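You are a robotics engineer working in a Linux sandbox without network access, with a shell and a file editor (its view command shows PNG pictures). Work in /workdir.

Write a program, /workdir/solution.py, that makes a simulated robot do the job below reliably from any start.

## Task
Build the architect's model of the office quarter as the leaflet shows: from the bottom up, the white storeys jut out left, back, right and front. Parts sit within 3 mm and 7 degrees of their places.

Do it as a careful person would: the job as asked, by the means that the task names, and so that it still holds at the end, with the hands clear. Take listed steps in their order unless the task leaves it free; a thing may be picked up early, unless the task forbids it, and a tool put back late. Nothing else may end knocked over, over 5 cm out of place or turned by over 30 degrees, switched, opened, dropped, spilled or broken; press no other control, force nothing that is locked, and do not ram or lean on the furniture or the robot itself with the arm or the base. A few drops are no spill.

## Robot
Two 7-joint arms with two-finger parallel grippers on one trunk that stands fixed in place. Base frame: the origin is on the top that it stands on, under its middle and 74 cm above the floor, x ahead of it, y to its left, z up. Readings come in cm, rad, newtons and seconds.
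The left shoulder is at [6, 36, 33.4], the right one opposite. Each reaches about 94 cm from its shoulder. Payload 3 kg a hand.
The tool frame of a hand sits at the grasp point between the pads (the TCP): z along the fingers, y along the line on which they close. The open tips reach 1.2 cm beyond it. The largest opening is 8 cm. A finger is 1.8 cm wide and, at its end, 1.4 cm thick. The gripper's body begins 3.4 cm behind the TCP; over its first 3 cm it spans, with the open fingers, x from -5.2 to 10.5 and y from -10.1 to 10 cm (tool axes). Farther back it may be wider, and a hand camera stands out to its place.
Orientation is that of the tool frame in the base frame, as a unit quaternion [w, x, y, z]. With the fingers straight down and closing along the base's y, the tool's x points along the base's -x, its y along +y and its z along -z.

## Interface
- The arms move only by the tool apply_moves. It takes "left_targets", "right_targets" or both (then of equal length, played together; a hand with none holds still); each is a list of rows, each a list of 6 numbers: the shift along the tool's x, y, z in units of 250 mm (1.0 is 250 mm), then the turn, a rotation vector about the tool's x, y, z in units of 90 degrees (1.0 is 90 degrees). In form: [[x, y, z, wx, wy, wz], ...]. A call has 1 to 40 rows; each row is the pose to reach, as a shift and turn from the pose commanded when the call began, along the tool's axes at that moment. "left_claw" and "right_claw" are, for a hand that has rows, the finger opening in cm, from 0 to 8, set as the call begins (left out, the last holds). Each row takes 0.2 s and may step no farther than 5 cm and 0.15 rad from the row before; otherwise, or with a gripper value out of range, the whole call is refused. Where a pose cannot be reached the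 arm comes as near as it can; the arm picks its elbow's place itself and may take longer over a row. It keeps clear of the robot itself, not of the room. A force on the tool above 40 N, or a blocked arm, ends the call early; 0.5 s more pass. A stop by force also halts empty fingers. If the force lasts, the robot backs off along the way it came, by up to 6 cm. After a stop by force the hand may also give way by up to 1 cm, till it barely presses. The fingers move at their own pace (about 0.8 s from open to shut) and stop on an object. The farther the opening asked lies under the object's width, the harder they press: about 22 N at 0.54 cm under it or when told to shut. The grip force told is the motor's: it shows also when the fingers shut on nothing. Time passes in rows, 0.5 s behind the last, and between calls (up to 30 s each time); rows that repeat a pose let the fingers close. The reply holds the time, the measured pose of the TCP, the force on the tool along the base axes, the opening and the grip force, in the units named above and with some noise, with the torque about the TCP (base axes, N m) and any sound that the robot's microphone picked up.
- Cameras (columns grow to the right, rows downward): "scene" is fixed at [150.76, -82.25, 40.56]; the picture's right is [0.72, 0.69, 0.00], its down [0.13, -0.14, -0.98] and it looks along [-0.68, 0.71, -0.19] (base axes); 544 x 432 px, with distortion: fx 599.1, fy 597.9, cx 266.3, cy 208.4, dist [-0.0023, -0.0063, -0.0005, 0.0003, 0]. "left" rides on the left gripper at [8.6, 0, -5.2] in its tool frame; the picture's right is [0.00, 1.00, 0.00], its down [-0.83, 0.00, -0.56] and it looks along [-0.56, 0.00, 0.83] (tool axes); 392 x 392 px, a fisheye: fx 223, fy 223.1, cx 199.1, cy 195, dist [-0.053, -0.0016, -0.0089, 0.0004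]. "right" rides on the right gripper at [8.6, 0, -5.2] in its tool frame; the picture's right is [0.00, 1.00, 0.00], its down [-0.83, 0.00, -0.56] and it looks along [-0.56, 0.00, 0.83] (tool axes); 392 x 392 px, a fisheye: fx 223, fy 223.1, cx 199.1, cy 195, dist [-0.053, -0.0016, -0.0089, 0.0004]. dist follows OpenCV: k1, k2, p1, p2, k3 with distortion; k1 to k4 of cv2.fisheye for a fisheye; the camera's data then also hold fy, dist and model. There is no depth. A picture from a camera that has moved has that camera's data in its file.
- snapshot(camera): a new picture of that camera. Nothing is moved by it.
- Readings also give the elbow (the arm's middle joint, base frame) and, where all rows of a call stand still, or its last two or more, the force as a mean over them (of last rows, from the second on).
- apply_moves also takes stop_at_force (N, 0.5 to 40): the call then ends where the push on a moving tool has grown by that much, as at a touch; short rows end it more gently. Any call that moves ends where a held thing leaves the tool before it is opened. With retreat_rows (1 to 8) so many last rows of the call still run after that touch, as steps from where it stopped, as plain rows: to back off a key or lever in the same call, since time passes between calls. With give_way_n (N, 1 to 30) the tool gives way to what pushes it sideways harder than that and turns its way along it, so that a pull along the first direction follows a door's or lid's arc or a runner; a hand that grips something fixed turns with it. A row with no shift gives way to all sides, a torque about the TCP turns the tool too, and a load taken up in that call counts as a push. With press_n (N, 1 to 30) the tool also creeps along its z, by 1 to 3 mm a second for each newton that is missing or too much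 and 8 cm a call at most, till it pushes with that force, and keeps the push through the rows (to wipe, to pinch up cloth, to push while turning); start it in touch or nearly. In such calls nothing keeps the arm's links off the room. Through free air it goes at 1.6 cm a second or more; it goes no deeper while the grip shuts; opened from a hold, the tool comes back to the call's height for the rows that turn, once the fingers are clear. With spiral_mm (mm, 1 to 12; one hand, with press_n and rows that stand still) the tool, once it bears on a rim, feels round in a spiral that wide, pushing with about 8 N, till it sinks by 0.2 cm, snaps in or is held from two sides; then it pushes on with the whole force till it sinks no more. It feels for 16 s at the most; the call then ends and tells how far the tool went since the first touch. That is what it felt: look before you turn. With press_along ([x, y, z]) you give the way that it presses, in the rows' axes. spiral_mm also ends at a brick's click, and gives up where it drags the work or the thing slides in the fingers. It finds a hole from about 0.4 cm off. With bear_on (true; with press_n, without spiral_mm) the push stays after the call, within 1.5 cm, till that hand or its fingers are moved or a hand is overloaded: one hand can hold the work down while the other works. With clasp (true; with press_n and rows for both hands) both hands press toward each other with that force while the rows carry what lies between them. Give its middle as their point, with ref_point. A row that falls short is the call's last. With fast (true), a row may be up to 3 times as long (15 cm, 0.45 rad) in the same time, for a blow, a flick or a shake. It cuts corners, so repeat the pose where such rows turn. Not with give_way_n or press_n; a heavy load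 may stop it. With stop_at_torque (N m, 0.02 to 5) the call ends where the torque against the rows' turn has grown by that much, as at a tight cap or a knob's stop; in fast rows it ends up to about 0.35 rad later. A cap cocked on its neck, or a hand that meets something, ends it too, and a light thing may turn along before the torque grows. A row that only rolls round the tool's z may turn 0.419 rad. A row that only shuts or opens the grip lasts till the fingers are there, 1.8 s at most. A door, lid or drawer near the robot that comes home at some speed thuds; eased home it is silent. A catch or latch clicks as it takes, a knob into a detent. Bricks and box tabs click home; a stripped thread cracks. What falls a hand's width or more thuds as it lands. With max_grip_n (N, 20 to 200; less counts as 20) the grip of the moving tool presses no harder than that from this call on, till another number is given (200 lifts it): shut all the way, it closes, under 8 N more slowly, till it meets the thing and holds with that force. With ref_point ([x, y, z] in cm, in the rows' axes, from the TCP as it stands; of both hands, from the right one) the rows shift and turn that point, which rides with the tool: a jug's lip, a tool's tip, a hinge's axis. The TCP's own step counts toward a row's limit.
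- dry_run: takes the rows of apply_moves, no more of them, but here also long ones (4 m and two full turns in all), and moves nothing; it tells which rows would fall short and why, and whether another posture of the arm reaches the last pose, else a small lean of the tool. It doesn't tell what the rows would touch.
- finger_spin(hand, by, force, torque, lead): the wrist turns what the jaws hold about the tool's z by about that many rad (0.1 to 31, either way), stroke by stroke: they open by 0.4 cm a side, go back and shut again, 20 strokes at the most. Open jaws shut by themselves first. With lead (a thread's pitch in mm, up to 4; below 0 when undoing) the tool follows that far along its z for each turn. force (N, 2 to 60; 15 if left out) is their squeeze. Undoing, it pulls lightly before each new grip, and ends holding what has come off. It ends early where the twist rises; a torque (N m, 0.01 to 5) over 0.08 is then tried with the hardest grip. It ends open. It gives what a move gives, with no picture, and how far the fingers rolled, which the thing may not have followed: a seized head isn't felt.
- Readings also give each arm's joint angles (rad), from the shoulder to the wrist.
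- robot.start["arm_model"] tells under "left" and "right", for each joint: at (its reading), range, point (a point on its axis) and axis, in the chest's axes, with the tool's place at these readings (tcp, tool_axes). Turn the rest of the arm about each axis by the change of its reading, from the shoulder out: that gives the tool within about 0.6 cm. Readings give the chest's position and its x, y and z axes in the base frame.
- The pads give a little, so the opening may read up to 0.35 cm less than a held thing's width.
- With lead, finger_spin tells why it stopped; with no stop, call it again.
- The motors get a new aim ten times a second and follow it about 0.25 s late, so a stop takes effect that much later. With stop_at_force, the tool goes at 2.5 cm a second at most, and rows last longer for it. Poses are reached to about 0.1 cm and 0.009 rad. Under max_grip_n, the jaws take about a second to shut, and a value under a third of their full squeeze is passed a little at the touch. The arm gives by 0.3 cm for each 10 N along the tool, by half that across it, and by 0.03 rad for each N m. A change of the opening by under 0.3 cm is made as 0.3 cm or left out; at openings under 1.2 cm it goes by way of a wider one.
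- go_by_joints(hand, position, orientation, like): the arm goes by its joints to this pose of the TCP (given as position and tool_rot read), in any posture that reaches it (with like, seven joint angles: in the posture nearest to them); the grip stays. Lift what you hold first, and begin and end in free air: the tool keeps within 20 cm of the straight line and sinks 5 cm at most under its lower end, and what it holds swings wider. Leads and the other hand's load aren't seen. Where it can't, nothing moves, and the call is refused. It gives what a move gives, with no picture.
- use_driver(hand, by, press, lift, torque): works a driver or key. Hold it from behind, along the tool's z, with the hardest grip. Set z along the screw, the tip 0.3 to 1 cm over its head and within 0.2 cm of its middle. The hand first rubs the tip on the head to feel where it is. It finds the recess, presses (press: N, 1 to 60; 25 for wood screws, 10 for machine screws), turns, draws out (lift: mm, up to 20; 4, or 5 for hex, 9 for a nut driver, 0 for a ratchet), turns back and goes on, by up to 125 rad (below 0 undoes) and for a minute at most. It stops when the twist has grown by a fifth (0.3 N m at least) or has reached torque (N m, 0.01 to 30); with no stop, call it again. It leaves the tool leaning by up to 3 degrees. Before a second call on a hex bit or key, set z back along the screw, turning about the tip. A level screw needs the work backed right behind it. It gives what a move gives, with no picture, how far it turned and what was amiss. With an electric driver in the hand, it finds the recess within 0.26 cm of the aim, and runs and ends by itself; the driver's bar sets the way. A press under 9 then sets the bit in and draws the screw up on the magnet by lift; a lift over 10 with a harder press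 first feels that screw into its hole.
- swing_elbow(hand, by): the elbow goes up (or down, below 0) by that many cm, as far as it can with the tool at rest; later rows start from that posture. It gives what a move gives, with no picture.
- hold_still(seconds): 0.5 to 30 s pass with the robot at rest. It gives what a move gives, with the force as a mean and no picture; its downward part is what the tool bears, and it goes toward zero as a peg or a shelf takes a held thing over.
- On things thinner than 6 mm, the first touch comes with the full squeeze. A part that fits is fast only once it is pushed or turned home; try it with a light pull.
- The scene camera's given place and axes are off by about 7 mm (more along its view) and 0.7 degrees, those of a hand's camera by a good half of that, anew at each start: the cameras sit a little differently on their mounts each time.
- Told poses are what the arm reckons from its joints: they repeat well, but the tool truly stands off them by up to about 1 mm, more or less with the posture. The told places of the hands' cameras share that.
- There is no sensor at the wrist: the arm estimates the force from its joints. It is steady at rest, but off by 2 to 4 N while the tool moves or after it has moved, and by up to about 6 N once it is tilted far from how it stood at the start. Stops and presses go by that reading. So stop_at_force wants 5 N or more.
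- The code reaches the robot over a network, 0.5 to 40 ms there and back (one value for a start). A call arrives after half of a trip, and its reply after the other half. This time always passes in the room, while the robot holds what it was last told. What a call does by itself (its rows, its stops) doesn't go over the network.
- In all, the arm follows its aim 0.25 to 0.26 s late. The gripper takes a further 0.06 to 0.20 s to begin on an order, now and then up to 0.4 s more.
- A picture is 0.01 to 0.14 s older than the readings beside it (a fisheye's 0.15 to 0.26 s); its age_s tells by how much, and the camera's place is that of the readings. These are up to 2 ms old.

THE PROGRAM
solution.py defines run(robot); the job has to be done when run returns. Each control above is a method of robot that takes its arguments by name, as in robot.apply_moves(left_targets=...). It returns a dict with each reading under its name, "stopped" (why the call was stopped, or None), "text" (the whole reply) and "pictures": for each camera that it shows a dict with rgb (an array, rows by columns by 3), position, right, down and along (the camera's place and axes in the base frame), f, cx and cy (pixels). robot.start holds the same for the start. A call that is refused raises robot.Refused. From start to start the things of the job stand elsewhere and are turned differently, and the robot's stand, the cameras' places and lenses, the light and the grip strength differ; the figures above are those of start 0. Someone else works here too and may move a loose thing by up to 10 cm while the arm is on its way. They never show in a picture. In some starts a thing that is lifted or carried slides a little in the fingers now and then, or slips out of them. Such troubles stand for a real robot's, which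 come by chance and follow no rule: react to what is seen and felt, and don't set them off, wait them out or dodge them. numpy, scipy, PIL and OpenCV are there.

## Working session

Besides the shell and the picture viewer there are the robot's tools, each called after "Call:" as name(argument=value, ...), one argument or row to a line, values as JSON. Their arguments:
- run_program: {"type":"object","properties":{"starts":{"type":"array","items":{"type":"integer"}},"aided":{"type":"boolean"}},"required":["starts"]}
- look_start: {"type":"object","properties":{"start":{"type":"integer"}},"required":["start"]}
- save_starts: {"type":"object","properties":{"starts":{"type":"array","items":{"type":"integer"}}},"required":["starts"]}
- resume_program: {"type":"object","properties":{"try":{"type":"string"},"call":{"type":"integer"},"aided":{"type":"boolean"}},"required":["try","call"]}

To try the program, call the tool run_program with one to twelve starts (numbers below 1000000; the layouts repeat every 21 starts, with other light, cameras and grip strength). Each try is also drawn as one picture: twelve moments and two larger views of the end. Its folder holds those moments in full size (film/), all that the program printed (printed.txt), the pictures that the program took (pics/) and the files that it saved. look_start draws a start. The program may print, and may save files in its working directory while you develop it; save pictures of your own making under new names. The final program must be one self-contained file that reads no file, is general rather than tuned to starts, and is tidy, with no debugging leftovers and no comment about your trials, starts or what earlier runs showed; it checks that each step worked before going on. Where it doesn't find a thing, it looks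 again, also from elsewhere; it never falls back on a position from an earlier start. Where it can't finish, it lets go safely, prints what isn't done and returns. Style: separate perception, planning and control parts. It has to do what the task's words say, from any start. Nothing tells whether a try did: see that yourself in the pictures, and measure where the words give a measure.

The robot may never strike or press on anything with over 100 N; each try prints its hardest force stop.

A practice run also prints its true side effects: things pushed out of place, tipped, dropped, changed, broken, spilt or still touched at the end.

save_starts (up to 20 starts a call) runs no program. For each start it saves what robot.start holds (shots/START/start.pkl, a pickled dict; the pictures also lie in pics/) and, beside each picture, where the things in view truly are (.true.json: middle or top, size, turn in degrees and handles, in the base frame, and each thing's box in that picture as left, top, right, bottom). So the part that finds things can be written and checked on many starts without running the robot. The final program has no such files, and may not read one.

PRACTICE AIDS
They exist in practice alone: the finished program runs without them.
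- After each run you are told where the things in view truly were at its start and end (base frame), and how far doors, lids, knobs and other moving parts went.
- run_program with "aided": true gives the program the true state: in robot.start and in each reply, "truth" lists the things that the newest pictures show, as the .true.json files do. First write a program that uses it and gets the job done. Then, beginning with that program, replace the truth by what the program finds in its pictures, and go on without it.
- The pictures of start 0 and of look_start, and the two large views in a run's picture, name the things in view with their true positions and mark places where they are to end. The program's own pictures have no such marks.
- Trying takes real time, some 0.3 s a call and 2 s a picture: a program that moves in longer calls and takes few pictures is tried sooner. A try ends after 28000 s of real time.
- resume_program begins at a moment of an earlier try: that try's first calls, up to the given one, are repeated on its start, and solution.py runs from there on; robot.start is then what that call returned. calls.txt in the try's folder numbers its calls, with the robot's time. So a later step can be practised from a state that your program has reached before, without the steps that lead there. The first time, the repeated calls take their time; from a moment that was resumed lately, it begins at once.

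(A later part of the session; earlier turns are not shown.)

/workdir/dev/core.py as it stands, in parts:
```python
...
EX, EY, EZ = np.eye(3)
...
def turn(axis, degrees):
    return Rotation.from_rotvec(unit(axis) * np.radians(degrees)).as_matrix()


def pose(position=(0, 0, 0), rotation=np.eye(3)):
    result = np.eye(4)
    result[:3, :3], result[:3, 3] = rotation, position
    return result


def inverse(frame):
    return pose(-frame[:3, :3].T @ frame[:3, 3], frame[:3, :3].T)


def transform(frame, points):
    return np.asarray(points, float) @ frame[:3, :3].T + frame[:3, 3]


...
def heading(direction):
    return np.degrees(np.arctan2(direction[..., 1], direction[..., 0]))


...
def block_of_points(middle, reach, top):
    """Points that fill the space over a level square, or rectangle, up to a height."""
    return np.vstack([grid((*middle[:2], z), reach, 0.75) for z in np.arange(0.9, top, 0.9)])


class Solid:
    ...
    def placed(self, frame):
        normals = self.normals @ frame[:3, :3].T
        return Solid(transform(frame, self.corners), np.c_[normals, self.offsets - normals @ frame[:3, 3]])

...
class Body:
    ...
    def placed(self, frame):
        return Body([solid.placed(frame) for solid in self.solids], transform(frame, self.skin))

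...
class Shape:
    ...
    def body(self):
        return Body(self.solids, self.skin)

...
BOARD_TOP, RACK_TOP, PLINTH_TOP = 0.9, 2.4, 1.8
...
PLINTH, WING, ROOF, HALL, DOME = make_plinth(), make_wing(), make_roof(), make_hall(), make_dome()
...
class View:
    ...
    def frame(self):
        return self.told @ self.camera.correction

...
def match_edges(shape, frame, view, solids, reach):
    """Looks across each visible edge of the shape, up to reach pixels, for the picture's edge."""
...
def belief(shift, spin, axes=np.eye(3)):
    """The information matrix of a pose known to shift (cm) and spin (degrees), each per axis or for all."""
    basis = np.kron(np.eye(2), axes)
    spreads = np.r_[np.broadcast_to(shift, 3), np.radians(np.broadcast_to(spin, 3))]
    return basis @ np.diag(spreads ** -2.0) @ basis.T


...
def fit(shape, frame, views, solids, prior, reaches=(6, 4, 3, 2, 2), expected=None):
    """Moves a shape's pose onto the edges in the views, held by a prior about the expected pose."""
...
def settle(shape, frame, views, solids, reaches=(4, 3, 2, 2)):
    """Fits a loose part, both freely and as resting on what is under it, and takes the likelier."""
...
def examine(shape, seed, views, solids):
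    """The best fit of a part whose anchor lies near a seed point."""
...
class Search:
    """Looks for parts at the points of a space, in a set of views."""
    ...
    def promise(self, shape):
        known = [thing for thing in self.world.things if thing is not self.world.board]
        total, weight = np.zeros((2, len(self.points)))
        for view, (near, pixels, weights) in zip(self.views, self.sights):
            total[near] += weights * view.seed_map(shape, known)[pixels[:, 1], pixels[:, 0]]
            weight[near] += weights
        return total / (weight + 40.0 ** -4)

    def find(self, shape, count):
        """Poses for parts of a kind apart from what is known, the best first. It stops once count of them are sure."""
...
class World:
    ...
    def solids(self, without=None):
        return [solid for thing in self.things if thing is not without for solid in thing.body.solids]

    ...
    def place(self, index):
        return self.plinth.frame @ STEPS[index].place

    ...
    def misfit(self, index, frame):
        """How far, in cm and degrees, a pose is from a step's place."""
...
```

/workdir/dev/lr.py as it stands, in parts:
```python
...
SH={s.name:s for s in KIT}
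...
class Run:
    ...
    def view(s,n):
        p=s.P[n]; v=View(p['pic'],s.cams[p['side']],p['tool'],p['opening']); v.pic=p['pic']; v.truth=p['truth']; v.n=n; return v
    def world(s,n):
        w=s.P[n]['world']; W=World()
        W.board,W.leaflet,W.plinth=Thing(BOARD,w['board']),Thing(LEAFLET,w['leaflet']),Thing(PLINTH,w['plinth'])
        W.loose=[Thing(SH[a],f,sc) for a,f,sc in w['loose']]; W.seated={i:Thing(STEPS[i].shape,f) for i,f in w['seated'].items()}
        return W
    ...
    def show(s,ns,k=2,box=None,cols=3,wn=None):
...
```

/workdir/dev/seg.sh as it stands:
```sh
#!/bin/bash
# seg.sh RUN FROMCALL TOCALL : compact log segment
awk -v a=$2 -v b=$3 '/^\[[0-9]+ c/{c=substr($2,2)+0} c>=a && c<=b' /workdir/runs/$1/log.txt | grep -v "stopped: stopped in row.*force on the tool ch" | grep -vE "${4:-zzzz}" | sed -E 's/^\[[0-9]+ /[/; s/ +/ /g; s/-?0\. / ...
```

```bash
cd /workdir/dev && sed -n '/^def match_edges/,/^def fit/p' ../src/3*; sed -n '/^def calibrate/,/^def [a-bd-z]/p' ../src/3*; sed -n '/^class Camera/,/^def /p' ../src/3* | head -90
```

```text
def match_edges(shape, frame, view, solids, reach):
    """Looks across each visible edge of the shape, up to reach pixels, for the picture's edge."""
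    points, tangents, across, paints, weights = edge_samples(shape, transform(inverse(frame), view.eye))
    points = transform(frame, points)
    seen = view.sees(points, solids) if len(points) else np.zeros(0, bool)
    if seen.sum() < 3:
        return None
    points, paints, weights = points[seen], paints[seen], weights[seen]
    tangents, across = tangents[seen] @ frame[:3, :3].T, across[seen] @ frame[:3, :3].T
    pixels = view.project(points)
    jacobian = (view.project(points[:, None] + 0.01 * np.eye(3)) - pixels[:, None]) / 0.01
    run = unit(np.einsum("nk,nkp->np", tangents, jacobian))
    normal = run[:, ::-1] * [1, -1]
    gradients = np.einsum("nkp,np->nk", jacobian, normal)
    widths = np.einsum("nfk,nk->nf", across, gradients)
    known = paints != UNKNOWN_PAINT

    steps = np.arange(-reach - 2, reach + 3)
    line = pixels[:, None] + steps[:, None] * normal[:, None]
    profile = sum(view.sample(view.rgb, line + shift * run[:, None]) for shift in (-1.0, 0.0, 1.0)) / 3
    slope = np.linalg.norm(profile[:, 2:] - profile[:, :-2], axis=2)
    contrast = slope / (0.03 * profile[:, 1:-1].sum(2) + 5)
    before, here, after = slope[:, :-2], slope[:, 1:-1], slope[:, 2:]
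    clarity = (contrast ** 2 / (contrast ** 2 + 1))[:, 1:-1] * ((here >= before) & (here > after))
    tones = view.tones(line)
    for face in range(2):
        beside = np.where((widths[:, face] > 0)[:, None, None], tones[:, 4:], tones[:, :-4])
        beyond = np.where((widths[:, face] > 0)[:, None, None], tones[:, :-4], tones[:, 4:])
        inner, outer = (paint_match(side, paints[:, face, None]) for side in (beside, beyond))
        agreement = (0.15 + 0.85 * np.sqrt(inner)) * np.clip(1 + inner - outer, 0.3, 1)
        clarity = clarity * np.where(known[:, face, None], agreement, 1) ** (1 / known.sum(1))[:, None]
    best = np.argmax(clarity * np.exp(-0.5 * (steps[2:-2] / (0.6 * reach)) ** 2), axis=1)
    rows = np.arange(len(best))
    before, here, after = before[rows, best], here[rows, best], after[rows, best]
    offsets = steps[2:-2][best] + np.clip(0.5 * (after - before) / (2 * here - before - after + 1e-6), -0.5, 0.5)
    return Matches(points, gradients, offsets, clarity[rows, best], weights)


def twist_rows(matches, centre):
    return np.c_[matches.gradients, np.cross(matches.points - centre, matches.gradients)]


def robust_weights(matches, residuals, scale):
    return matches.weights * matches.clarity / (1 + (residuals / scale) ** 2) ** 2 / (2 * scale) ** 2


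def belief(shift, spin, axes=np.eye(3)):
    """The information matrix of a pose known to shift (cm) and spin (degrees), each per axis or for all."""
    basis = np.kron(np.eye(2), axes)
    spreads = np.r_[np.broadcast_to(shift, 3), np.radians(np.broadcast_to(spin, 3))]
    return basis @ np.diag(spreads ** -2.0) @ basis.T


Fit = namedtuple("Fit", "frame score edges colour seen information")


def judge(shape, frame, views, solids):
    """How much of the shape's edges and paints the views show at this pose, and how much they could."""
    found = possible = painted = spots = 0.0
    for view in views:
        matches = match_edges(shape, frame, view, solids, 2)
        if matches is None:
            continue
        found += np.sum(matches.weights * matches.clarity * np.exp(-0.5 * (matches.offsets / 0.9) ** 2))
        possible += matches.weights.sum()
        points = transform(frame, shape.spot_points)
        facing = spot_weights(shape, transform(inverse(frame), view.eye)) * view.sees(points, solids)
        painted += facing @ paint_match(view.tones(view.project(points)[None])[0], shape.spot_paints) ** 0.5
        spots += facing.sum()
    edges, colour = found / (possible + 2), (painted + 0.3) / (spots + 0.5)
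    return Fit(frame, edges * np.sqrt(colour), edges, colour, possible, None)


def fit(shape, frame, views, solids, prior, reaches=(6, 4, 3, 2, 2), expected=None):
def calibrate(plinth, views, solids):
    """Finds each camera's seat on its mount, and the plinth's pose, from views of the plinth.

    Each view may stand off by a little on its own, as the arm's told poses do.
    """
    cameras = list(dict.fromkeys(view.camera for view in views))
    size = 6 + 6 * len(cameras) + 3 * len(views)
    prior = np.diag(np.r_[np.diag(belief((5, 5, 0.1), (0.1, 0.1, 10))),
                          np.tile(np.diag(belief(0.4, 0.5)), len(cameras)), np.full(3 * len(views), 0.04 ** -2)])
    total = np.zeros(size)
    for reach in (9, 7, 5, 3, 2, 2):
        found = []
        for index, view in enumerate(views):
            matches = match_edges(PLINTH, shifted(plinth, total[size - 3 * (index + 1):][:3]), view, solids, reach)
            if matches is None:
                continue
            rows = np.zeros((len(matches.points), size))
            rows[:, :6] = twist_rows(matches, plinth[:3, 3])
            first = 6 + 6 * cameras.index(view.camera)
            rows[:, first:first + 6] = -twist_rows(matches, view.eye) @ np.kron(np.eye(2), view.frame[:3, :3])
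            rows[:, size - 3 * (index + 1):][:, :3] = matches.gradients
            found.append((*matches, rows))
        *columns, rows = (np.concatenate(column) for column in zip(*found))
        matches, step = Matches(*columns), np.zeros(size)
        for scale in np.geomspace(reach, reach / 3.5, 4):
            weighted = rows.T * robust_weights(matches, matches.offsets - rows @ step, scale)
            step = np.linalg.solve(weighted @ rows + prior, weighted @ matches.offsets - prior @ total)
        total += step
        plinth = twisted(plinth, step[:6], plinth[:3, 3])
        for index, camera in enumerate(cameras):
            camera.correction = camera.correction @ twisted(np.eye(4), step[6 + 6 * index:][:6], np.zeros(3))
    return plinth


def draw(weights, count):
class Camera:
    """What is learned about a hand's camera: its true seat on the mount and its white."""

    def __init__(self):
        self.correction = np.eye(4)
        self.white = None

    def take_white(self, plinth, views):
        """Takes the plinth's grey as the colour that the paints are told against."""
        spots = transform(plinth, PLINTH.spot_points[PLINTH.spot_paints == PAINT_INDEX["grey"]])
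        views = [view for view in views if view.camera is self]
        tones = [view.sample(view.raw_tones, view.project(spots)[None])[0][view.sees(spots)] for view in views]
        self.white = np.median(np.vstack(tones), axis=0)
        for view in views:
            view.paint_maps.clear()


class View:
    """One picture of a hand camera, with its lens and the hand's own outline."""

    def __init__(self, picture, camera, tool, opening):
        self.camera, self.tool = camera, tool
        self.rgb = cv2.GaussianBlur(picture["rgb"].astype(np.float32), (0, 0), 0.6)
        self.raw_tones = colour_tones(cv2.GaussianBlur(self.rgb, (0, 0), 0.5))
        self.focal = np.array([picture["f"], picture["fy"]])
        self.middle = np.array([picture["cx"], picture["cy"]])
        self.distortion = np.asarray(picture["dist"], float)
        axes = Rotation.from_matrix(np.c_[picture["right"], picture["down"], picture["along"]]).as_matrix()
        self.told = pose(tool[:3, 3], axes @ CAMERA_MOUNT[:3, :3].T) @ CAMERA_MOUNT
        own = finger_solids(opening, 0.12) + [Solid.box((-2.6, -10.3, -10), (2.6, 10.3, -3.25))]
        self.blockers = [solid.placed(tool) for solid in own]
        self.paint_maps = {}
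        if camera.white is None:
            pixels = self.raw_tones[40:250, 60:330].reshape(-1, 3)
            camera.white = np.median(pixels[pixels[:, 0] > np.percentile(pixels[:, 0], 80)], axis=0)

    @property
    def frame(self):
        return self.told @ self.camera.correction

    @property
    def eye(self):
        return self.frame[:3, 3]

    def project(self, points):
        frame = self.frame
        local = (points - frame[:3, 3]) @ frame[:3, :3]
        off_axis = np.hypot(local[..., 0], local[..., 1]) + 1e-9
        angle = np.arctan2(off_axis, local[..., 2]).clip(0, 1.3)
        square, k = angle * angle, self.distortion
        bent = angle * (1 + square * (k[0] + square * (k[1] + square * (k[2] + square * k[3]))))
        return self.middle + self.focal * local[..., :2] * (bent / off_axis)[..., None]

    def covers(self, pixels, margin=4):
        size = np.array(self.rgb.shape[1::-1]) - 1
        inside = np.all((pixels > margin) & (pixels < size - margin), axis=-1)
        return inside & (np.linalg.norm((pixels - self.middle) / self.focal, axis=-1) < 0.96 - margin / self.focal[0])

    def sees(self, points, solids=()):
        seen = self.covers(self.project(points))
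        if seen.any():
            eye, middle = self.eye, points.mean(0)
            spread, ray = np.linalg.norm(points - middle, axis=1).max(), middle - eye
            solids = [*self.blockers, *solids]
            offsets = np.array([solid.centre for solid in solids]) - eye
            aside = np.linalg.norm(offsets - np.clip(offsets @ ray / (ray @ ray), 0, 1)[:, None] * ray, axis=1)
            for solid, gap in zip(solids, aside):
                if gap < solid.radius + spread:
                    seen &= ~solid.hides(eye, points)
        return seen

    @staticmethod
    def sample(image, pixels):
        pixels = pixels.astype(np.float32)
        return cv2.remap(image, pixels[..., 0], pixels[..., 1], cv2.INTER_LINEAR, borderMode=cv2.BORDER_REPLICATE)

    def tones(self, pixels):
        return self.sample(self.raw_tones, pixels) - self.camera.white

    @cached_property
    def edge_field(self):
        """Edge clarity per pixel, and the cosine and sine of twice the edge normal's angle."""
        dx, dy = (cv2.Sobel(self.rgb, -1, *order, ksize=1) for order in ((1, 0), (0, 1)))
        xx, yy, xy = (dx * dx).sum(2), (dy * dy).sum(2), (dx * dy).sum(2)
        square = (xx + yy) / (0.03 * self.rgb.sum(2) + 5) ** 2
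        return square / (square + 1), (xx - yy) / (xx + yy + 1e-6), 2 * xy / (xx + yy + 1e-6)

    @cached_property
    def edge_maps(self):
        """How clear an edge lies near each pixel, for each of several directions."""
```

```bash
cd /workdir/dev && cat > t_x.py <<'E'
from lr import *
import collections
np.set_printoptions(precision=3,suppress=True,linewidth=200)
acc=collections.defaultdict(list)
for s in range(12):
    r=Run(f'011_start{s}')
    for n,p in enumerate(r.P[:-1]):
        if not p['world']['loose'] and n>12 or n<2: continue
        if n>12 and not ('sight_seat' in p['caller'] or p['caller'][-1]=='carry_out' or 'inspect' in p['caller']): continue
        if n>12 and n%2: continue
        m=n if n>12 else next(n for n,p in enumerate(r.P) if p['world']['loose'])
        W=r.world(m); v=r.view(n)
        q=p['arms'][p['side']]; sol=W.solids(W.plinth)
        if q['load']: sol=sol+SH[q['load'][0]].body.placed(q['tool']@inverse(q['load'][1])).solids
        level = pose((*W.plinth.frame[:2, 3], BOARD_TOP), turn(EZ, heading(W.plinth.frame[:3, 0])))
        res=fit(PLINTH, level, [v], sol, belief((0.4, 0.4, 0.08), (.12,.12, 1.5)))
        if res.seen<150 or res.score<.4: continue
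        f=res.frame; M=match_edges(PLINTH,f,v,sol,3)
        L=transform(inverse(f),M.points); G=M.gradients@f[:3,:3]
        for l,g,o,c in zip(L,G,M.offsets,M.clarity):
            if c<.4 or abs(l[2]-1.8)>.01: continue
            ax=np.argmax(np.abs(g[:2]))
            if abs(g[1-ax])>.02*abs(g[ax]) or abs(g[ax])<6: continue
            acc[(ax,round(l[ax],2),'+-'[l[1-ax]<0])].append((o/g[ax],abs(g[ax]),s))
for k in sorted(acc):
    a=np.array(acc[k])
    if len(a)>150: print('xy'[k[0]],k[1],k[2],len(a),'%.3f'%np.median(a[:,0]),'px %.2f'%np.median(a[:,0]*a[:,1]),'sd runs %.3f'%np.std([np.median(a[a[:,2]==s,0]) for s in set(a[:,2])]))
E
OMP_NUM_THREADS=1 python3 t_x.py
```

```text
Traceback (most recent call last):
  File "/workdir/dev/t_x.py", line 24, in <module>
    acc[(ax,round(l[ax],2),'+-'[l[1-ax]<0])].append((o/g[ax],abs(g[ax]),s))
                           ~~~~^^^^^^^^^^^
TypeError: string indices must be integers, not 'numpy.bool'
```

```bash
cd /workdir/dev && sed -i "s/'+-'\[l\[1-ax\]<0\]/'+-'[int(l[1-ax]<0)]/" t_x.py && OMP_NUM_THREADS=1 python3 t_x.py
```

```text
x -11.85 + 1882 0.007 px 0.08 sd runs 0.006
x -11.85 - 1515 0.001 px 0.01 sd runs 0.004
x -11.5 - 1557 -0.015 px -0.14 sd runs 0.012
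x -9.0 + 1197 -0.024 px -0.24 sd runs 0.003
x -4.0 - 1916 -0.003 px -0.03 sd runs 0.003
x -3.25 - 218 0.009 px 0.08 sd runs 0.008
x -3.0 + 1500 0.002 px 0.02 sd runs 0.001
x -1.95 - 227 -0.023 px -0.20 sd runs 0.008
x -1.2 + 2574 -0.001 px -0.00 sd runs 0.002
x -1.2 - 2439 -0.002 px -0.02 sd runs 0.003
x 1.2 + 2135 0.007 px 0.06 sd runs 0.004
x 1.2 - 2304 0.005 px 0.05 sd runs 0.003
x 1.95 - 234 0.018 px 0.17 sd runs 0.009
x 2.0 + 592 0.004 px 0.04 sd runs 0.004
x 2.0 - 205 0.004 px 0.05 sd runs 0.003
x 2.2 + 710 0.013 px 0.11 sd runs 0.009
x 3.25 - 247 -0.011 px -0.10 sd runs 0.006
x 11.4 + 417 0.023 px 0.24 sd runs 0.014
x 11.5 + 354 0.035 px 0.39 sd runs 0.017
x 11.85 + 1090 -0.009 px -0.11 sd runs 0.007
x 11.85 - 1337 -0.004 px -0.04 sd runs 0.008
y -9.35 + 2485 0.019 px 0.16 sd runs 0.006
y -9.35 - 1622 0.014 px 0.14 sd runs 0.004
y -9.0 - 1509 0.006 px 0.05 sd runs 0.008
y -1.8 - 2091 -0.006 px -0.06 sd runs 0.002
y -1.4 + 2854 -0.010 px -0.10 sd runs 0.002
y 0.5 - 1575 -0.006 px -0.06 sd runs 0.002
y 2.2 + 2665 0.005 px 0.05 sd runs 0.003
y 3.7 + 1818 0.007 px 0.06 sd runs 0.006
y 6.5 - 1410 0.036 px 0.32 sd runs 0.006
y 8.3 + 924 0.037 px 0.31 sd runs 0.007
y 9.35 + 1495 -0.012 px -0.11 sd runs 0.005
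y 9.35 - 2247 -0.015 px -0.13 sd runs 0.005
```

```bash
cd /workdir; ls runs | tr '\n' ' '; grep -rh -A1 -E "swung|plinth \[|far \[|byjoints" runs/010*/log.txt | cut -c1-330 | head -20; for s in 0 1 2 3 4 5 6 7 8 9 10 11; do grep -c "  elbow" runs/011_start$s/log.txt; done | tr '\n' ' '
```

```text
002_start1 003_start0 005_start0 006_start19 007_start39 008_start0 008_start10 008_start15 008_start16 008_start7 008_start8 009_start0 009_start1 009_start10 010_start0 010_start1 010_start2 010_start5 011_start0 011_start1 011_start10 011_start11 011_start2 011_start3 011_start4 011_start5 011_start6 011_start7 011_start8 011_start9 [31] plinth [49.03 12.   20.05] [ 0.4   0.04  0.11  2.4  -0.    0.7  -2.46] [14.2  31.62 64.71] 15.3 None
[32] swung [49.02 12.   20.05] [ 0.4   0.04  0.11  2.4  -0.    0.7  -2.46] [14.2  31.62 64.71] 16.1 None
[32] time_s: 16.1
--
[53] far [69.99 45.03 19.92] [ 0.16  0.46 -0.34  1.82  0.19  0.89 -0.27] [27.21 35.3  58.33] 25.6 None
[54] swung [69.99 45.03 19.93] [ 0.16  0.46 -0.34  1.82  0.19  0.89 -0.27] [27.21 35.3  58.33] 26.4 None
[65] near [45.01 14.95 20.  ] [ 0.48 -0.09  0.02  2.56  0.    0.68 -1.07] [10.6  33.52 65.6 ] 31.8 None
--
[67] byjoints [45.01 14.95 20.  ] [ 0.48 -0.09  0.02  2.56  0.    0.68 -1.07] [10.6  33.52 65.6 ] 32.6 None
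[67] time_s: 32.6
--
[73] byjoints far [65.03 39.99 21.96] [-0.05  0.26 -0.02  2.04  0.01  0.84  0.97] [22.   36.91 61.89] 36.0 None
[73] time_s: 36.0
14 8 16 22 21 4 17 14 15 9 13 9 
```

```bash
cd /workdir; dev/seg.sh 011_start3 440 490 "  track|plinth True" | head -40;  cd dev; cat > t_x.py <<'E'
from lr import *
r=Run('011_start3')
r.show([159,160,161,162],k=2,cols=2)
E
OMP_NUM_THREADS=1 python3 t_x.py
```

```text
[c448 p150] find round hall 10.2s 
 0.25 [ 56.91 -13.51 3.15] lean 112.9 yaw 1.7 truth far
[c455 p153] look_closer
[c455 p153] ==== step 8 tree 3
[c455 p153] PLAN tree cost 1.0 seats True 0.3s
 pick left c0.5 tcp [52.54 2.33 5.38] lean 0 yaw -29 w2.3 o4.1 hold [0 0 3.78]
 drop left c0.5 tcp [52.78 2.72 5.38] lean 0 yaw -30 w2.3 o4.1 hold [0 0 3.78]
[c460 p154] feel False left to go [-0.02 0.01 0 ] F [0 1.8 1.8] 
[c463 p155] feel False left to go [ 0.03 0.06 0 ] F [-1.4 1.2 2.6] 
[c464 p155] closed True 2.23 29.0
[c467 p156] held tree score 0.26 moved(tool) [-0.02 0.01 -0.03] [1.41 1.29 0.08] truth d [-0.17 -0.04 0.02] tilt 4/2.0 dyaw 0.0
[c469 p156] feel True left to go [-0.05 0 -1.3 ] F [-0.7 -0.9 1. ] load [52.72 2.68 2.68] lean 0.1 yaw -30.1
[c469 p156] lower 1.10 
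[c471 p157] held tree score 0.25 moved(tool) [ 0.06 -0.01 0 ] [-0.7 -1.06 -0.11] truth d [-0.18 -0.02 0.04] tilt 5/1.3 dyaw -0.0
[c473 p157] feel True left to go [-0.02 -0.01 -1.41] F [-1.6 1.1 1.4] load [52.7 2.66 2.79] lean 0.2 yaw -30.0
[c474 p157] stopped: stopped in row 2 (left hand): it sank and bears again, or is .. ank and bears again, or is held from two sides; the commanded pose is now the measure
[c474 p157] lower -0.00 spiral
[c475 p158] held tree score 0.27 moved(tool) [-0.01 0 -0.02] [0.24 0.84 0.09] truth d [-0.14 -0.08 0.09] tilt 2/0.3 dyaw -0.0
[c475 p158] stands_home True [0.17 0.29]
[c478 p159] confirm tree 3 True [0.21 1.07]
[c478 p159] ==== step 9 tree 4
[c478 p159] PLAN none 0.4s
[c478 p159] PLAN none 0.4s
[c478 p159] PLAN tree cost 9.6 seats False 3.1s
 pick left c5.5 tcp [62.2 18.01 3.1 ] lean 15 yaw -107 w2.3 o3.4 hold [-1.03 0 3.45]
 drop left c4.1 tcp [66.64 34.84 3.08] lean 0 yaw -0 w2.3 o4.1 hold [-1.03 0 3.45]
[c478 p159] PLAN tree cost 9.6 seats False 8.4s
 pick left c5.5 tcp [62.2 18.01 3.1 ] lean 15 yaw -107 w2.3 o3.4 hold [-1.03 0 3.45]
 drop left c4.1 tcp [66.64 34.84 3.08] lean 0 yaw -0 w2.3 o4.1 hold [-1.03 0 3.45]
[c482 p160] feel False left to go [ 0.03 -0.02 0.02] F [-0.8 1.6 1.9] 
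[c485 p161] stopped: stopped in row 6 (left hand): the force on the tool passed i .. at 40 N (the readings are from after the stop); the commanded pose is now the measure
[c485 p161] feel True left to go [ 0.28 -0.12 -1.02] F [-0.9 1.9 0.1] 
[c486 p161] TROUBLE the hand met something on its way to the tree [62.7 18.94 2.1 ]
```

View /tmp/a.png

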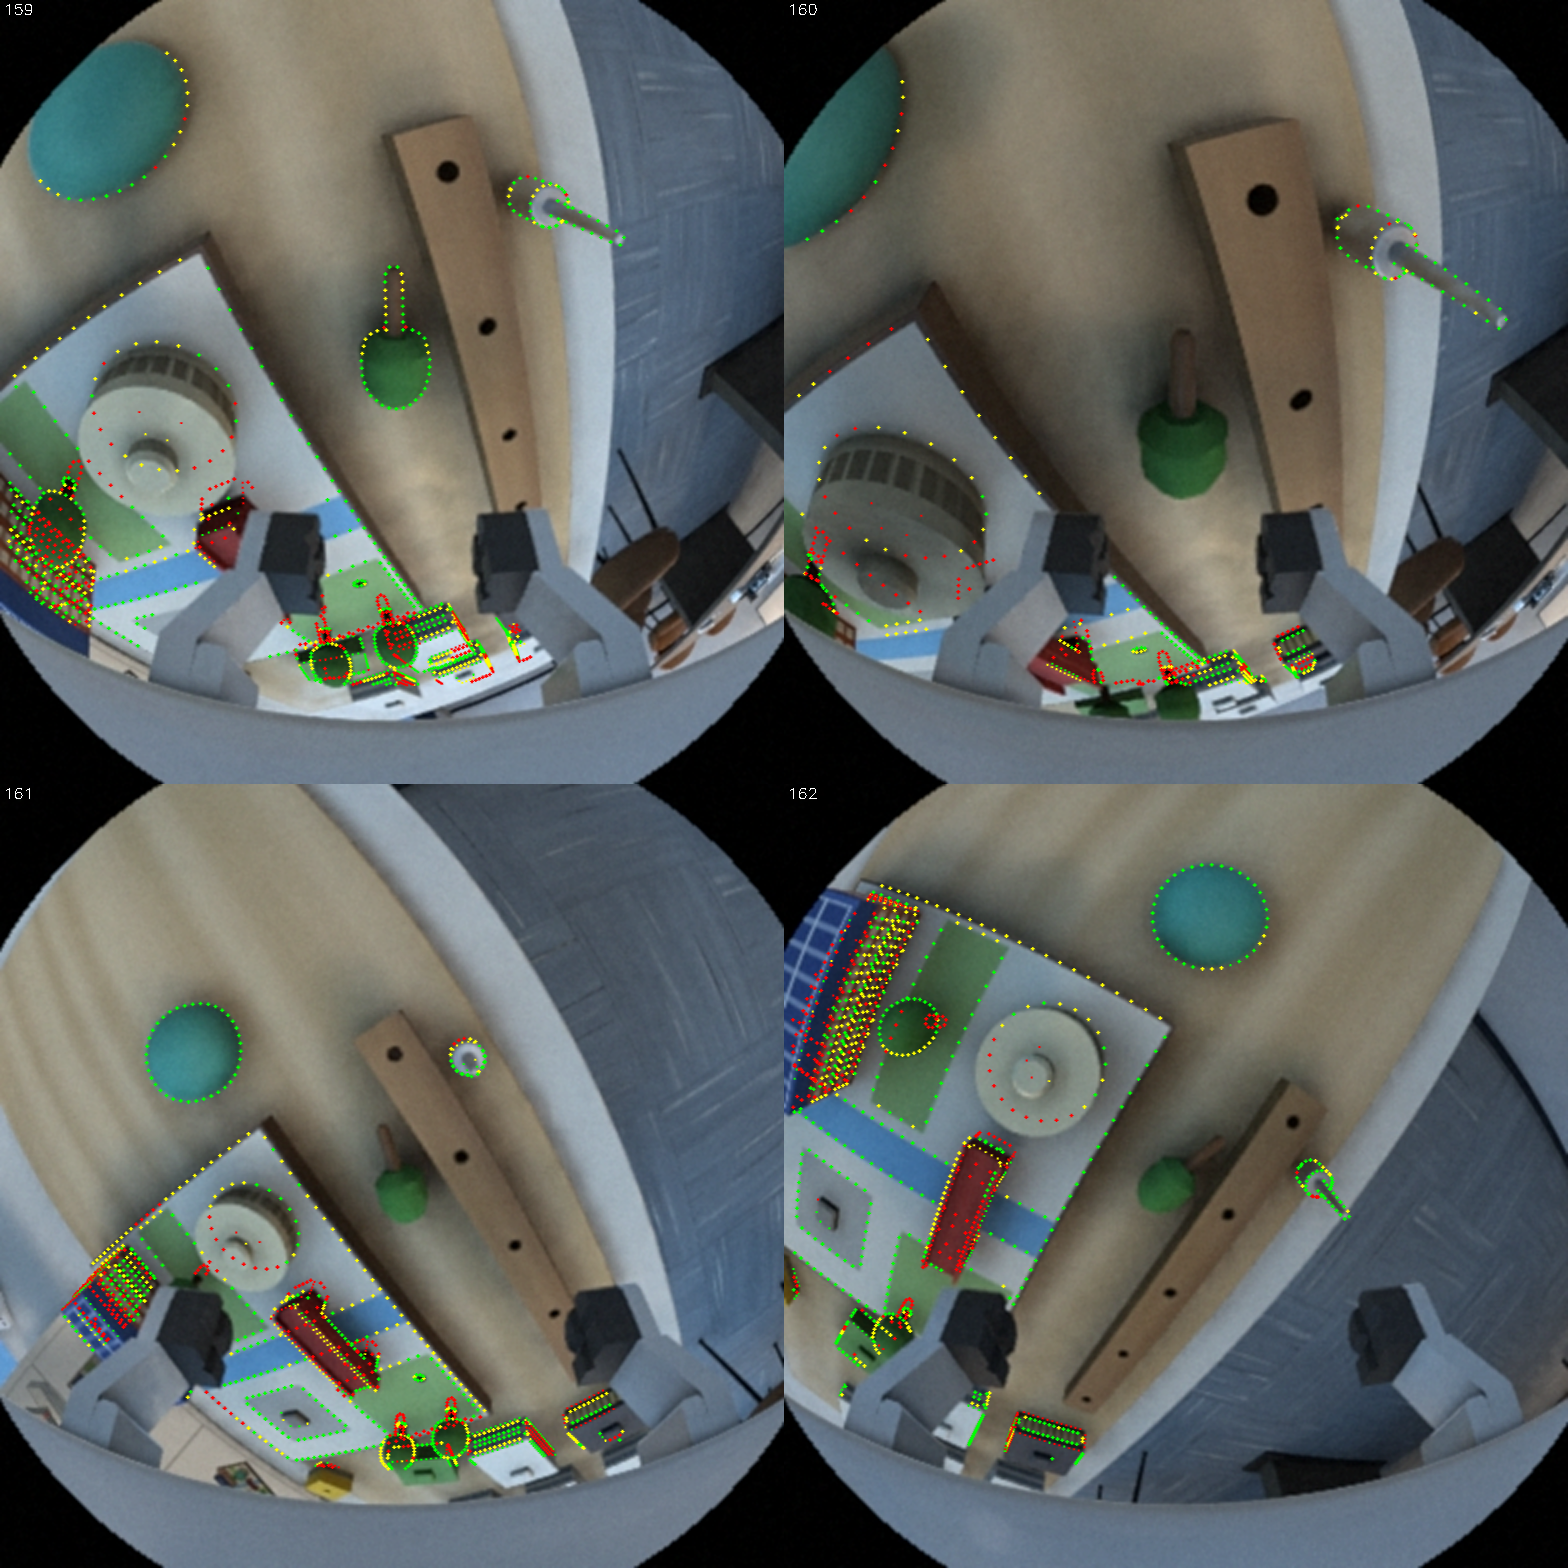

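```bash
cd /workdir/dev; sed -n '/^def draw/,/^class Thing/p' ../src/3*; ./seg.sh 011_start3 147 166 "  track" | head -24
```

```text
def draw(weights, count):
    """Indices of count samples, spread over the weights."""
    total = np.cumsum(weights + 1e-9)
    return np.searchsorted(total, (np.arange(count) + 0.5) / count * total[-1])


@lru_cache(maxsize=None)
def template(shape, direction):
    """A fixed number of edge points, tangents, spots and paints, as seen from a direction in the shape's frame."""
    eye = shape.anchor + unit(direction) * (20 + shape.radius)
    points, tangents, _, _, weights = edge_samples(shape, eye)
    edges, spots = draw(weights, 48 + 4 * int(shape.radius)), draw(spot_weights(shape, eye), 16 + 2 * int(shape.radius))
    return points[edges] - shape.anchor, tangents[edges], shape.spot_points[spots] - shape.anchor, shape.spot_paints[spots]


def rate_poses(shape, rotations, anchors, views):
    """Rough scores, by rotation and anchor place, of the shape in the views. The places lie close together."""
    middle = anchors.mean(0)
    edges = colour = 0.0
    for view in views:
        directions = np.rint(4 * unit(view.eye - middle) @ rotations).astype(int)
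        points, tangents, spots, paints = map(np.array, zip(*(template(shape, tuple(d)) for d in directions.tolist())))
        points, tangents, spots = (vectors @ rotations.transpose(0, 2, 1) for vectors in (points, tangents, spots))
        pixels = view.project(middle + points)
        run = view.project(middle + points + 0.05 * tangents) - pixels
        layers = np.rint(np.arctan2(-run[..., 0], run[..., 1]) / np.pi * EDGE_DIRECTIONS).astype(int) % EDGE_DIRECTIONS
        height, width = view.rgb.shape[:2]
        shifts = np.rint(view.project(anchors) - view.project(middle)).astype(int) @ [1, width]

        def mean_of(maps, layers, pixels):
            shown = view.covers(pixels, 10)
            index = np.where(shown, layers * height * width + np.rint(pixels).astype(int) @ [1, width], 0)
            values = maps.take(index[..., None] + shifts, mode="clip").astype(np.float32)
            return np.einsum("rm,rmn->rn", (shown / (shown.sum(1, keepdims=True) + 5) / 255).astype(np.float32), values)

        used, paint_layers = np.unique(paints, return_inverse=True)
        edges = edges + mean_of(view.edge_maps, layers, pixels)
        colour = colour + mean_of(np.array([view.paint_map(paint) for paint in used]),
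                                  paint_layers.reshape(paints.shape), view.project(middle + spots))
    return edges * colour / len(views) ** 2


def best_poses(shape, rotations, middles, reach, step, views):
    """For each rotation the best score and anchor place, out of squares of places about the middles."""
    squares = [grid(middle, reach, step) for middle in middles]
    scores, places = np.hstack([rate_poses(shape, rotations, square, views) for square in squares]), np.vstack(squares)
    lowest = (rotations[:, 2] @ (shape.corners - shape.anchor).T).min(1)
    scores *= lowest[:, None] + places[:, 2] > -0.6
    return scores.max(1), places[scores.argmax(1)]


def anchored(shape, anchor, rotation):
    return pose(anchor - rotation @ shape.anchor, rotation)


@lru_cache(maxsize=None)
def rest_rotations(shape):
    """Rotations in which a part may lie about: on any face or, if it is round, with its axis any way."""
    step = np.degrees(0.6 / shape.radius)
    if shape.is_round:
        step *= 1 if shape.is_peg else 2
        return np.vstack([yaws(step / max(np.sin(np.radians(lean)), 0.01)) @ turn(EX, lean)
                          for lean in np.arange(0, 181, 15 if shape.is_peg else 30)])
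    faces = [np.eye(3), turn(EX, 180), turn(EX, 90), turn(EY, 90), turn(EY, -90)][:4 if shape.symmetry < 4 else 3]
    return np.vstack([yaws(step, end=360 / (shape.symmetry if index < 2 else 1)) @ face for index, face in enumerate(faces)])


def lookalikes(shape, frame):
    """The poses that leave most of the shape's edges where they are: turned over, or slid along its length."""
    turns = [turn(EX, 180)] + [turn(EY, 180), turn(EZ, 180)] * (shape.symmetry == 1)
    slides = [-0.7, 0.7] * (shape.symmetry in (1, 2))
    return [frame @ anchored(shape, shape.anchor, rotation) for rotation in turns] + [frame @ pose(EX * slide) for slide in slides]


def best_views(views, point, solids, count):
    """The nearest views that show a point, from places that are not all alike."""
    views = [view for view in views if view.covers(view.project(point), 25) and view.sees(point[None], solids)[0]]
    chosen = []
    while views and len(chosen) < count:
        def cost(view):
            ray = view.eye - point
            alike = max([np.exp(-degrees_between(ray, other.eye - point) / 12) for other in chosen], default=0)
            return np.linalg.norm(ray) * (1 + alike) / max(unit(ray)[2], 0.1)
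        chosen.append(min(views, key=cost))
        views.remove(chosen[-1])
    return chosen


LEANS = np.array([np.eye(3)] + [turn((np.cos(a), np.sin(a), 0), lean) for lean, count in ((8, 6), (16, 10), (24, 12))
                                for a in np.arange(count) * 2 * np.pi / count])


def plausibility(shape, frame, solids):
    """Near 1 where a part rests on something, less where it would float, cut into things or tip over."""
    points = transform(frame, np.r_[shape.skin, [shape.anchor]])
    gaps = Body(solids + TABLE.solids).distances(points)
    floating, cutting = max(gaps.min() - 0.1, 0), max(-gaps.min() - 0.15, 0)
    support = cv2.convexHull(points[gaps < max(gaps.min(), 0) + 0.2, :2].astype(np.float32))
    tipping = max(-cv2.pointPolygonTest(support, tuple(points[-1, :2]), True) - 0.3, 0)
    return ((0.5 + 0.5 * np.exp(-(floating / 0.4) ** 2)) * (0.8 + 0.2 * np.exp(-(tipping / 0.4) ** 2))
            * np.exp(-(cutting / 0.6) ** 2))


def levelled(shape, frame):
    """The pose turned so that the part lies on a face or stands, if it nearly does; else None."""
    axis = 2 if shape.is_round else np.abs(frame[2, :3]).argmax()
    up = frame[:3, axis] * np.sign(frame[2, axis])
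    if degrees_between(up, EZ) > (50 if shape.is_round else 8):
        return None
    return anchored(shape, transform(frame, shape.anchor), rotation_onto(up, EZ) @ frame[:3, :3])


def settle(shape, frame, views, solids, reaches=(4, 3, 2, 2)):
    """Fits a loose part, both freely and as resting on what is under it, and takes the likelier."""
    def rated(result, bonus=1.0):
        return result._replace(score=result.score * plausibility(shape, result.frame, solids) * bonus)

    fits = [rated(fit(shape, frame, views, solids, belief(0.7, 12), reaches))]
    level = levelled(shape, fits[0].frame)
    for start, lean in [(fits[0].frame, 5)] + [(level, 0.1)] * (level is not None):
        grounds = [0, BOARD_TOP, BOARD_TOP + PLINTH_TOP] + [RACK_TOP - TREE_DEPTH] * (shape.is_peg and start is level)
        for rise in np.subtract(grounds, transform(start, shape.skin)[:, 2].min()):
            if abs(rise) < 0.5:
                resting = fit(shape, raised(start, rise), views, solids, belief((0.7, 0.7, 0.03), (lean, lean, 12)), (3, 2))
                fits.append(rated(resting, 1.06 + 0.08 * shape.is_peg if start is level else 1.02))
    return max(fits, key=lambda result: result.score)


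def distinct_best(shape, rotations, scores, degrees, count):
    """Indices of the best scores, with rotations that differ by so much, or give another outline."""
    scores, least = scores.copy(), max(0.06, 0.8 * scores.max())
    while count > 0 and scores.max() > least:
        index, count = scores.argmax(), count - 1
        yield index
        cosines = np.einsum("rij,ij->rj", rotations, rotations[index])
        scores[(cosines[:, 2] if shape.is_round else np.abs(cosines).min(1)) > np.cos(np.radians(degrees))] = 0


def guesses(shape, seed, views):
    """Likely poses of a part whose anchor lies near a seed point, the best first."""
    rotations = rest_rotations(shape)
    scores, anchors = best_poses(shape, rotations, [seed + EZ * z for z in (-0.9, 0, 0.9)], 1.5, 0.3, views[:3])
    for index in distinct_best(shape, rotations, scores, 30, 3):
        turned = np.vstack([LEANS @ turn(EZ, yaw) @ rotations[index] for yaw in (-6, 0, 6)])
        levels = [anchors[index] + EZ * z for z in (-0.6, -0.3, 0, 0.3, 0.6)]
        fine, places = best_poses(shape, turned, levels, 0.45, 0.15, views[:3])
        for best in distinct_best(shape, turned, fine, 10, 3):
            yield anchored(shape, places[best], turned[best])


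def examine(shape, seed, views, solids):
    """The best fit of a part whose anchor lies near a seed point."""
    views = best_views(views, seed + EZ, solids, 4)
    fits = []
    for frame in guesses(shape, seed, views) if len(views) > 1 else ():
        fits.append(settle(shape, frame, views, solids))
        best = max(fits, key=lambda result: result.score)
        likeness = max(result.edges * np.sqrt(result.colour) for result in fits)
        if best.score > SURE + (0.25 if shape.is_peg else 0.05) or likeness < DOUBTFUL - 0.2 + 0.06 * min(len(fits), 4):
            break
    if not fits or best.score < DOUBTFUL / 2:
        return None
    others = [settle(shape, frame, views, solids, (3, 2)) for frame in lookalikes(shape, best.frame)]
    return max([best, *others], key=lambda result: result.score * (1.15 if result.frame[2, 2] > 0.8 else 1))


class Search:
    """Looks for parts at the points of a space, in a set of views."""

    def __init__(self, world, views, points):
        self.world, self.views, self.points = world, views, points
        self.sights = []
        for view in views:
            near = np.flatnonzero(unit(view.eye - points)[:, 2] > 0.7)
            near = near[view.sees(points[near])]
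            weights = np.linalg.norm(points[near] - view.eye, axis=1) ** -4.0
            self.sights.append((near, np.rint(view.project(points[near])).astype(int), weights))

    def promise(self, shape):
        known = [thing for thing in self.world.things if thing is not self.world.board]
        total, weight = np.zeros((2, len(self.points)))
        for view, (near, pixels, weights) in zip(self.views, self.sights):
            total[near] += weights * view.seed_map(shape, known)[pixels[:, 1], pixels[:, 0]]
            weight[near] += weights
        return total / (weight + 40.0 ** -4)

    def find(self, shape, count):
        """Poses for parts of a kind apart from what is known, the best first. It stops once count of them are sure."""
        promise, solids = self.promise(shape), self.world.solids()
        index = np.flatnonzero(promise > 0.15 * promise.max())
        promise, points = promise[index], self.points[index]
        for solid in solids:
            promise[solid.distance(points) < 0.3] = 0
        found = []
        for _ in range(14 + 6 * count):
            if not promise.any() or sum(result.score > SURE for result in found) >= count:
                break
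            seed = points[promise.argmax()]
            promise[np.abs(points - seed).max(1) < 1.6] = 0
            result = examine(shape, seed, self.views, solids)
            result = result and self.world.credit(shape, result)
            if result is None or result.score < DOUBTFUL:
                continue
            rivals = [other for other in found if same_place(shape, result.frame, other.frame)]
            if all(result.score > other.score for other in rivals):
                found = [other for other in found if not any(other is rival for rival in rivals)] + [result]
            if result.score > SURE:
                promise[shape.solids[0].distance(transform(inverse(result.frame), points)) < 2.0] *= 0.5
                promise[shape.solids[0].distance(transform(inverse(result.frame), points)) < 1.0] = 0
        return sorted(found, key=lambda result: -result.score)


def beyond_doubt(shape, result):
    """Whether a find needs no closer look. From afar, slants of round parts are hard to tell, and so are sockets from studs."""
    if shape.is_peg:
        return shape is not SPIRE and result.score > SURE + 0.1
    return result.frame[2, 2] > 0.8 and result.score > SURE + 0.1 * shape.is_round


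def same_place(shape, frame, other):
    """Whether two parts of a kind would cut into each other."""
    core = shape.anchor + 0.6 * (shape.solids[0].corners - shape.anchor)
    return shape.solids[0].distance(transform(inverse(other) @ frame, core)).min() < 0


def scan(shape, rotations, middle, reach, views, solids, prior):
    """The best fit of a large thing whose anchor lies at the height of a middle, and within reach of it."""
    scores, anchors = best_poses(shape, rotations, grid(middle, reach, 3.0), 1.2, 0.6, views)
    fits = [fit(shape, anchored(shape, anchors[index], rotations[index]), views, solids, prior, (8, 6, 4, 3, 2, 2))
            for index in np.argsort(-scores)[:6]]
    return max(fits, key=lambda result: result.score)


class Thing:
[c147 p50] feel True left to go [ 0.03 -0.05 -3.46] F [0 0.7 0 ] load [54.57 20.58 3.46] lean 4.1 yaw -14.8
[c157 p54] plinth True 0.59 seen 1287 [49.34 12.64 0.91] lean 0.0 yaw 90.3
[c157 p54] find round hall 9.2s 
 0.25 [69.48 7.62 3.21] lean 135.8 yaw 99.5 truth far
[c164 p56] elbow left [-0.16 -0.27 -0.02 2.44 -0.01 0.97 -1.74]
[c166 p57] look_closer
[c166 p57] ==== step 3 round hall
[c166 p57] PLAN none 0.0s
```

```bash
cd /workdir/dev; grep -n "def seed_map" -B22 -A32 ../src/3*; cat > t_x.py <<'E'
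from lr import *
np.set_printoptions(precision=2,suppress=True,linewidth=200)
for s,a in ((3,50),(4,76),(6,64),(8,62)):
    r=Run(f'011_start{s}'); ns=[n for n in range(a,a+8) if 'look_again' in r.P[n]['caller']][:4]
    W=r.world(ns[-1]+1); vs=[r.view(n) for n in ns]; f=W.place(3)
    c=transform(f,HALL.anchor)
    j=settle(HALL,f,vs,W.solids()); e=examine(HALL,c,vs,W.solids())
    S=Search(W,vs,block_of_points(np.array([*c[:2],BOARD_TOP]),16,6)); pr=S.promise(HALL)
    near=np.abs(S.points-c).max(1)<1.2
    print(s,ns,'settle',j.score,j.edges,j.colour,'examine',e and (e.score,W.misfit(3,e.frame)),'promise',pr[near].max()/pr.max(),(pr>pr[near].max()).sum())
E
OMP_NUM_THREADS=1 python3 t_x.py
```

```text
131-    def edge_maps(self):
132-        """How clear an edge lies near each pixel, for each of several directions."""
133-        clarity, cosine, sine = self.edge_field
134-        maps = [clarity * (cosine * np.cos(angle) + sine * np.sin(angle)).clip(0) ** 2
135-                for angle in np.arange(EDGE_DIRECTIONS, dtype=np.float32) * 2 * np.pi / EDGE_DIRECTIONS]
136-        return np.array([255 * cv2.GaussianBlur(cv2.dilate(m, np.ones((2, 2))), (0, 0), 1.0) for m in maps], np.uint8)
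137-
138-    def paint_map(self, paint):
139-        if paint not in self.paint_maps:
140-            self.paint_maps[paint] = (255 * np.sqrt(paint_match(self.raw_tones - self.camera.white, paint))).astype(np.uint8)
141-        return self.paint_maps[paint]
142-
143-    def novelty(self, things):
144-        """A weight for each pixel, which is low where one of the known things is seen."""
145-        weights = np.ones(self.rgb.shape[:2], np.float32)
146-        for thing in things:
147-            pixels = self.project(transform(thing.frame, thing.shape.skin))
148-            pixels = np.rint(pixels[self.covers(pixels, -40)]).astype(np.int32)
149-            if len(pixels) > 2:
150-                cv2.fillConvexPoly(weights, cv2.convexHull(pixels), 0.35)
151-        return cv2.erode(weights, np.ones((3, 3)))
152-
153:    def seed_map(self, shape, known):
154-        """High where the shape's paint is ringed by edges of all directions, and no known thing accounts for it."""
155-        blur, novelty = 5 * shape.solids[0].radius, self.novelty(known)
156-        clarity, cosine, sine = self.edge_field
157-        clarity, cosine, sine = (cv2.GaussianBlur(clarity * part, (0, 0), blur) for part in (1, cosine, sine))
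158-        paint = cv2.GaussianBlur(novelty * (self.paint_map(shape.main_paint) / np.float32(255)) ** 2, (0, 0), blur / 2)
159-        return paint * np.sqrt((clarity - np.hypot(cosine, sine) - 0.02).clip(0))
160-
161-
162-def outline_samples(shape, eye):
163-    """Samples along the outlines of a shape's rounded solids, as seen from an eye in its frame."""
164-    rows = []
165-    for corners, paint, weight in shape.outlines:
166-        middle = corners.mean(0)
167-        ahead = unit(middle - eye)
168-        basis = rotation_onto(EZ, ahead)
169-        local = (corners - eye) @ basis
170-        flat = (local[:, :2] / local[:, 2:] * np.linalg.norm(middle - eye)).astype(np.float32)
171-        loop = cv2.convexHull(flat, returnPoints=False)[:, 0]
172-        loop = np.r_[loop, loop[0]]
173-        arc = np.r_[0, np.cumsum(np.linalg.norm(np.diff(flat[loop], axis=0), axis=1))]
174-        count = max(6, int(arc[-1] / shape.spacing))
175-        at = (np.arange(count) + 0.5) * arc[-1] / count
176-        points, before, after = (np.stack([np.interp((at + step) % arc[-1], arc, corners[loop, axis])
177-                                           for axis in range(3)], 1) for step in (0, -0.06, 0.06))
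178-        tangents = unit(after - before)
179-        inward = unit(np.cross(tangents, points - eye))
180-        inward *= 2 * np.sum(inward * (middle - points), 1, keepdims=True)
181-        free = ~shape.buried(points - 0.06 * unit(inward), 0.0)
182-        paints = np.tile([paint, UNKNOWN_PAINT], (count, 1))
183-        rows.append([column[free] for column in
184-                     (points, tangents, np.stack([inward, inward], 1), paints, np.full(count, weight))])
185-    return rows
3 [50, 51, 52, 53] settle 0.44736460577751247 0.45498056877044574 0.8604503445848252 examine (np.float64(0.44819271071876443), (np.float64(0.06532346259820095), np.float64(0.03229359975231981))) promise 0.45292013728449604 1878
4 [76, 77, 78, 79] settle 0.2972216177532773 0.3581207791960155 0.6130416978057098 examine (np.float64(0.29737373554084323), (np.float64(0.07034435237152016), np.float64(0.04807545822201381))) promise 0.227487477831269 4897
6 [64, 65, 66, 67] settle 0.37073105070542145 0.41084745854174665 0.7246778445359061 examine (np.float64(0.3701140952564226), (np.float64(0.08298328918378949), np.float64(0.02017708684358764))) promise 0.34030632579184517 3443
8 [62, 63, 64, 65] settle 0.3932445842626463 0.3955526774121322 0.8796402898584952 examine (np.float64(0.3983687970584651), (np.float64(0.03616720021440665), np.float64(0.047561888001493545))) promise 0.526562116335887 1552
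```

```bash
cd /workdir/dev; grep -n "def block_of_points" -A8 ../src/*.py | head -12; cat > t_x.py <<'E'
from lr import *
import time
np.set_printoptions(precision=2,suppress=True,linewidth=200)
for s,a in ((3,50),(4,76),(6,64),(8,62)):
    r=Run(f'011_start{s}'); ns=[n for n in range(a,a+8) if 'look_again' in r.P[n]['caller']][:4]
    W=r.world(ns[-1]+1); vs=[r.view(n) for n in ns]; f=W.place(3)
    c=transform(f,HALL.anchor)
    pts=block_of_points(np.array([*c[:2],BOARD_TOP]),16,6)
    loc=transform(inverse(W.plinth.frame),pts); pts=pts[(np.abs(loc[:,:2])<(12,9.5)).all(1)&(loc[:,2]>PLINTH_TOP)]
    t=time.time(); S=Search(W,vs,pts); pr=S.promise(HALL)
    near=np.abs(S.points-c).max(1)<1.2
    print(s,'promise',pr[near].max()/pr.max(),(pr>pr[near].max()).sum(),[(round(x.score,2),x.frame[:3,3]) for x in S.find(HALL,1)],time.time()-t)
E
OMP_NUM_THREADS=1 python3 t_x.py; grep -n "^SURE\|^DOUBTFUL\|SURE, " ../src/3*
```

```text
../src/1_geometry.py:102:def block_of_points(middle, reach, top):
../src/1_geometry.py-103-    """Points that fill the space over a level square, or rectangle, up to a height."""
../src/1_geometry.py-104-    return np.vstack([grid((*middle[:2], z), reach, 0.75) for z in np.arange(0.9, top, 0.9)])
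../src/1_geometry.py-105-
../src/1_geometry.py-106-
../src/1_geometry.py-107-class Solid:
../src/1_geometry.py-108-    """A convex body, as the half spaces normals . p + offsets <= 0."""
../src/1_geometry.py-109-
../src/1_geometry.py-110-    def __init__(self, corners, planes=None):
3 promise 0.858726501421678 9 [(np.float64(0.45), array([54.87, 20.48,  2.71]))] 11.674922466278076
4 promise 0.4993056625009328 114 [] 7.1159749031066895
6 promise 0.7410140279835594 28 [(np.float64(0.37), array([54.64, 20.64,  2.7 ]))] 10.499658107757568
8 promise 0.977445495691539 1 [(np.float64(0.39), array([49.52, 26.39,  2.71]))] 10.440101861953735
9:SURE, LIKELY, DOUBTFUL = 0.45, 0.36, 0.22
```

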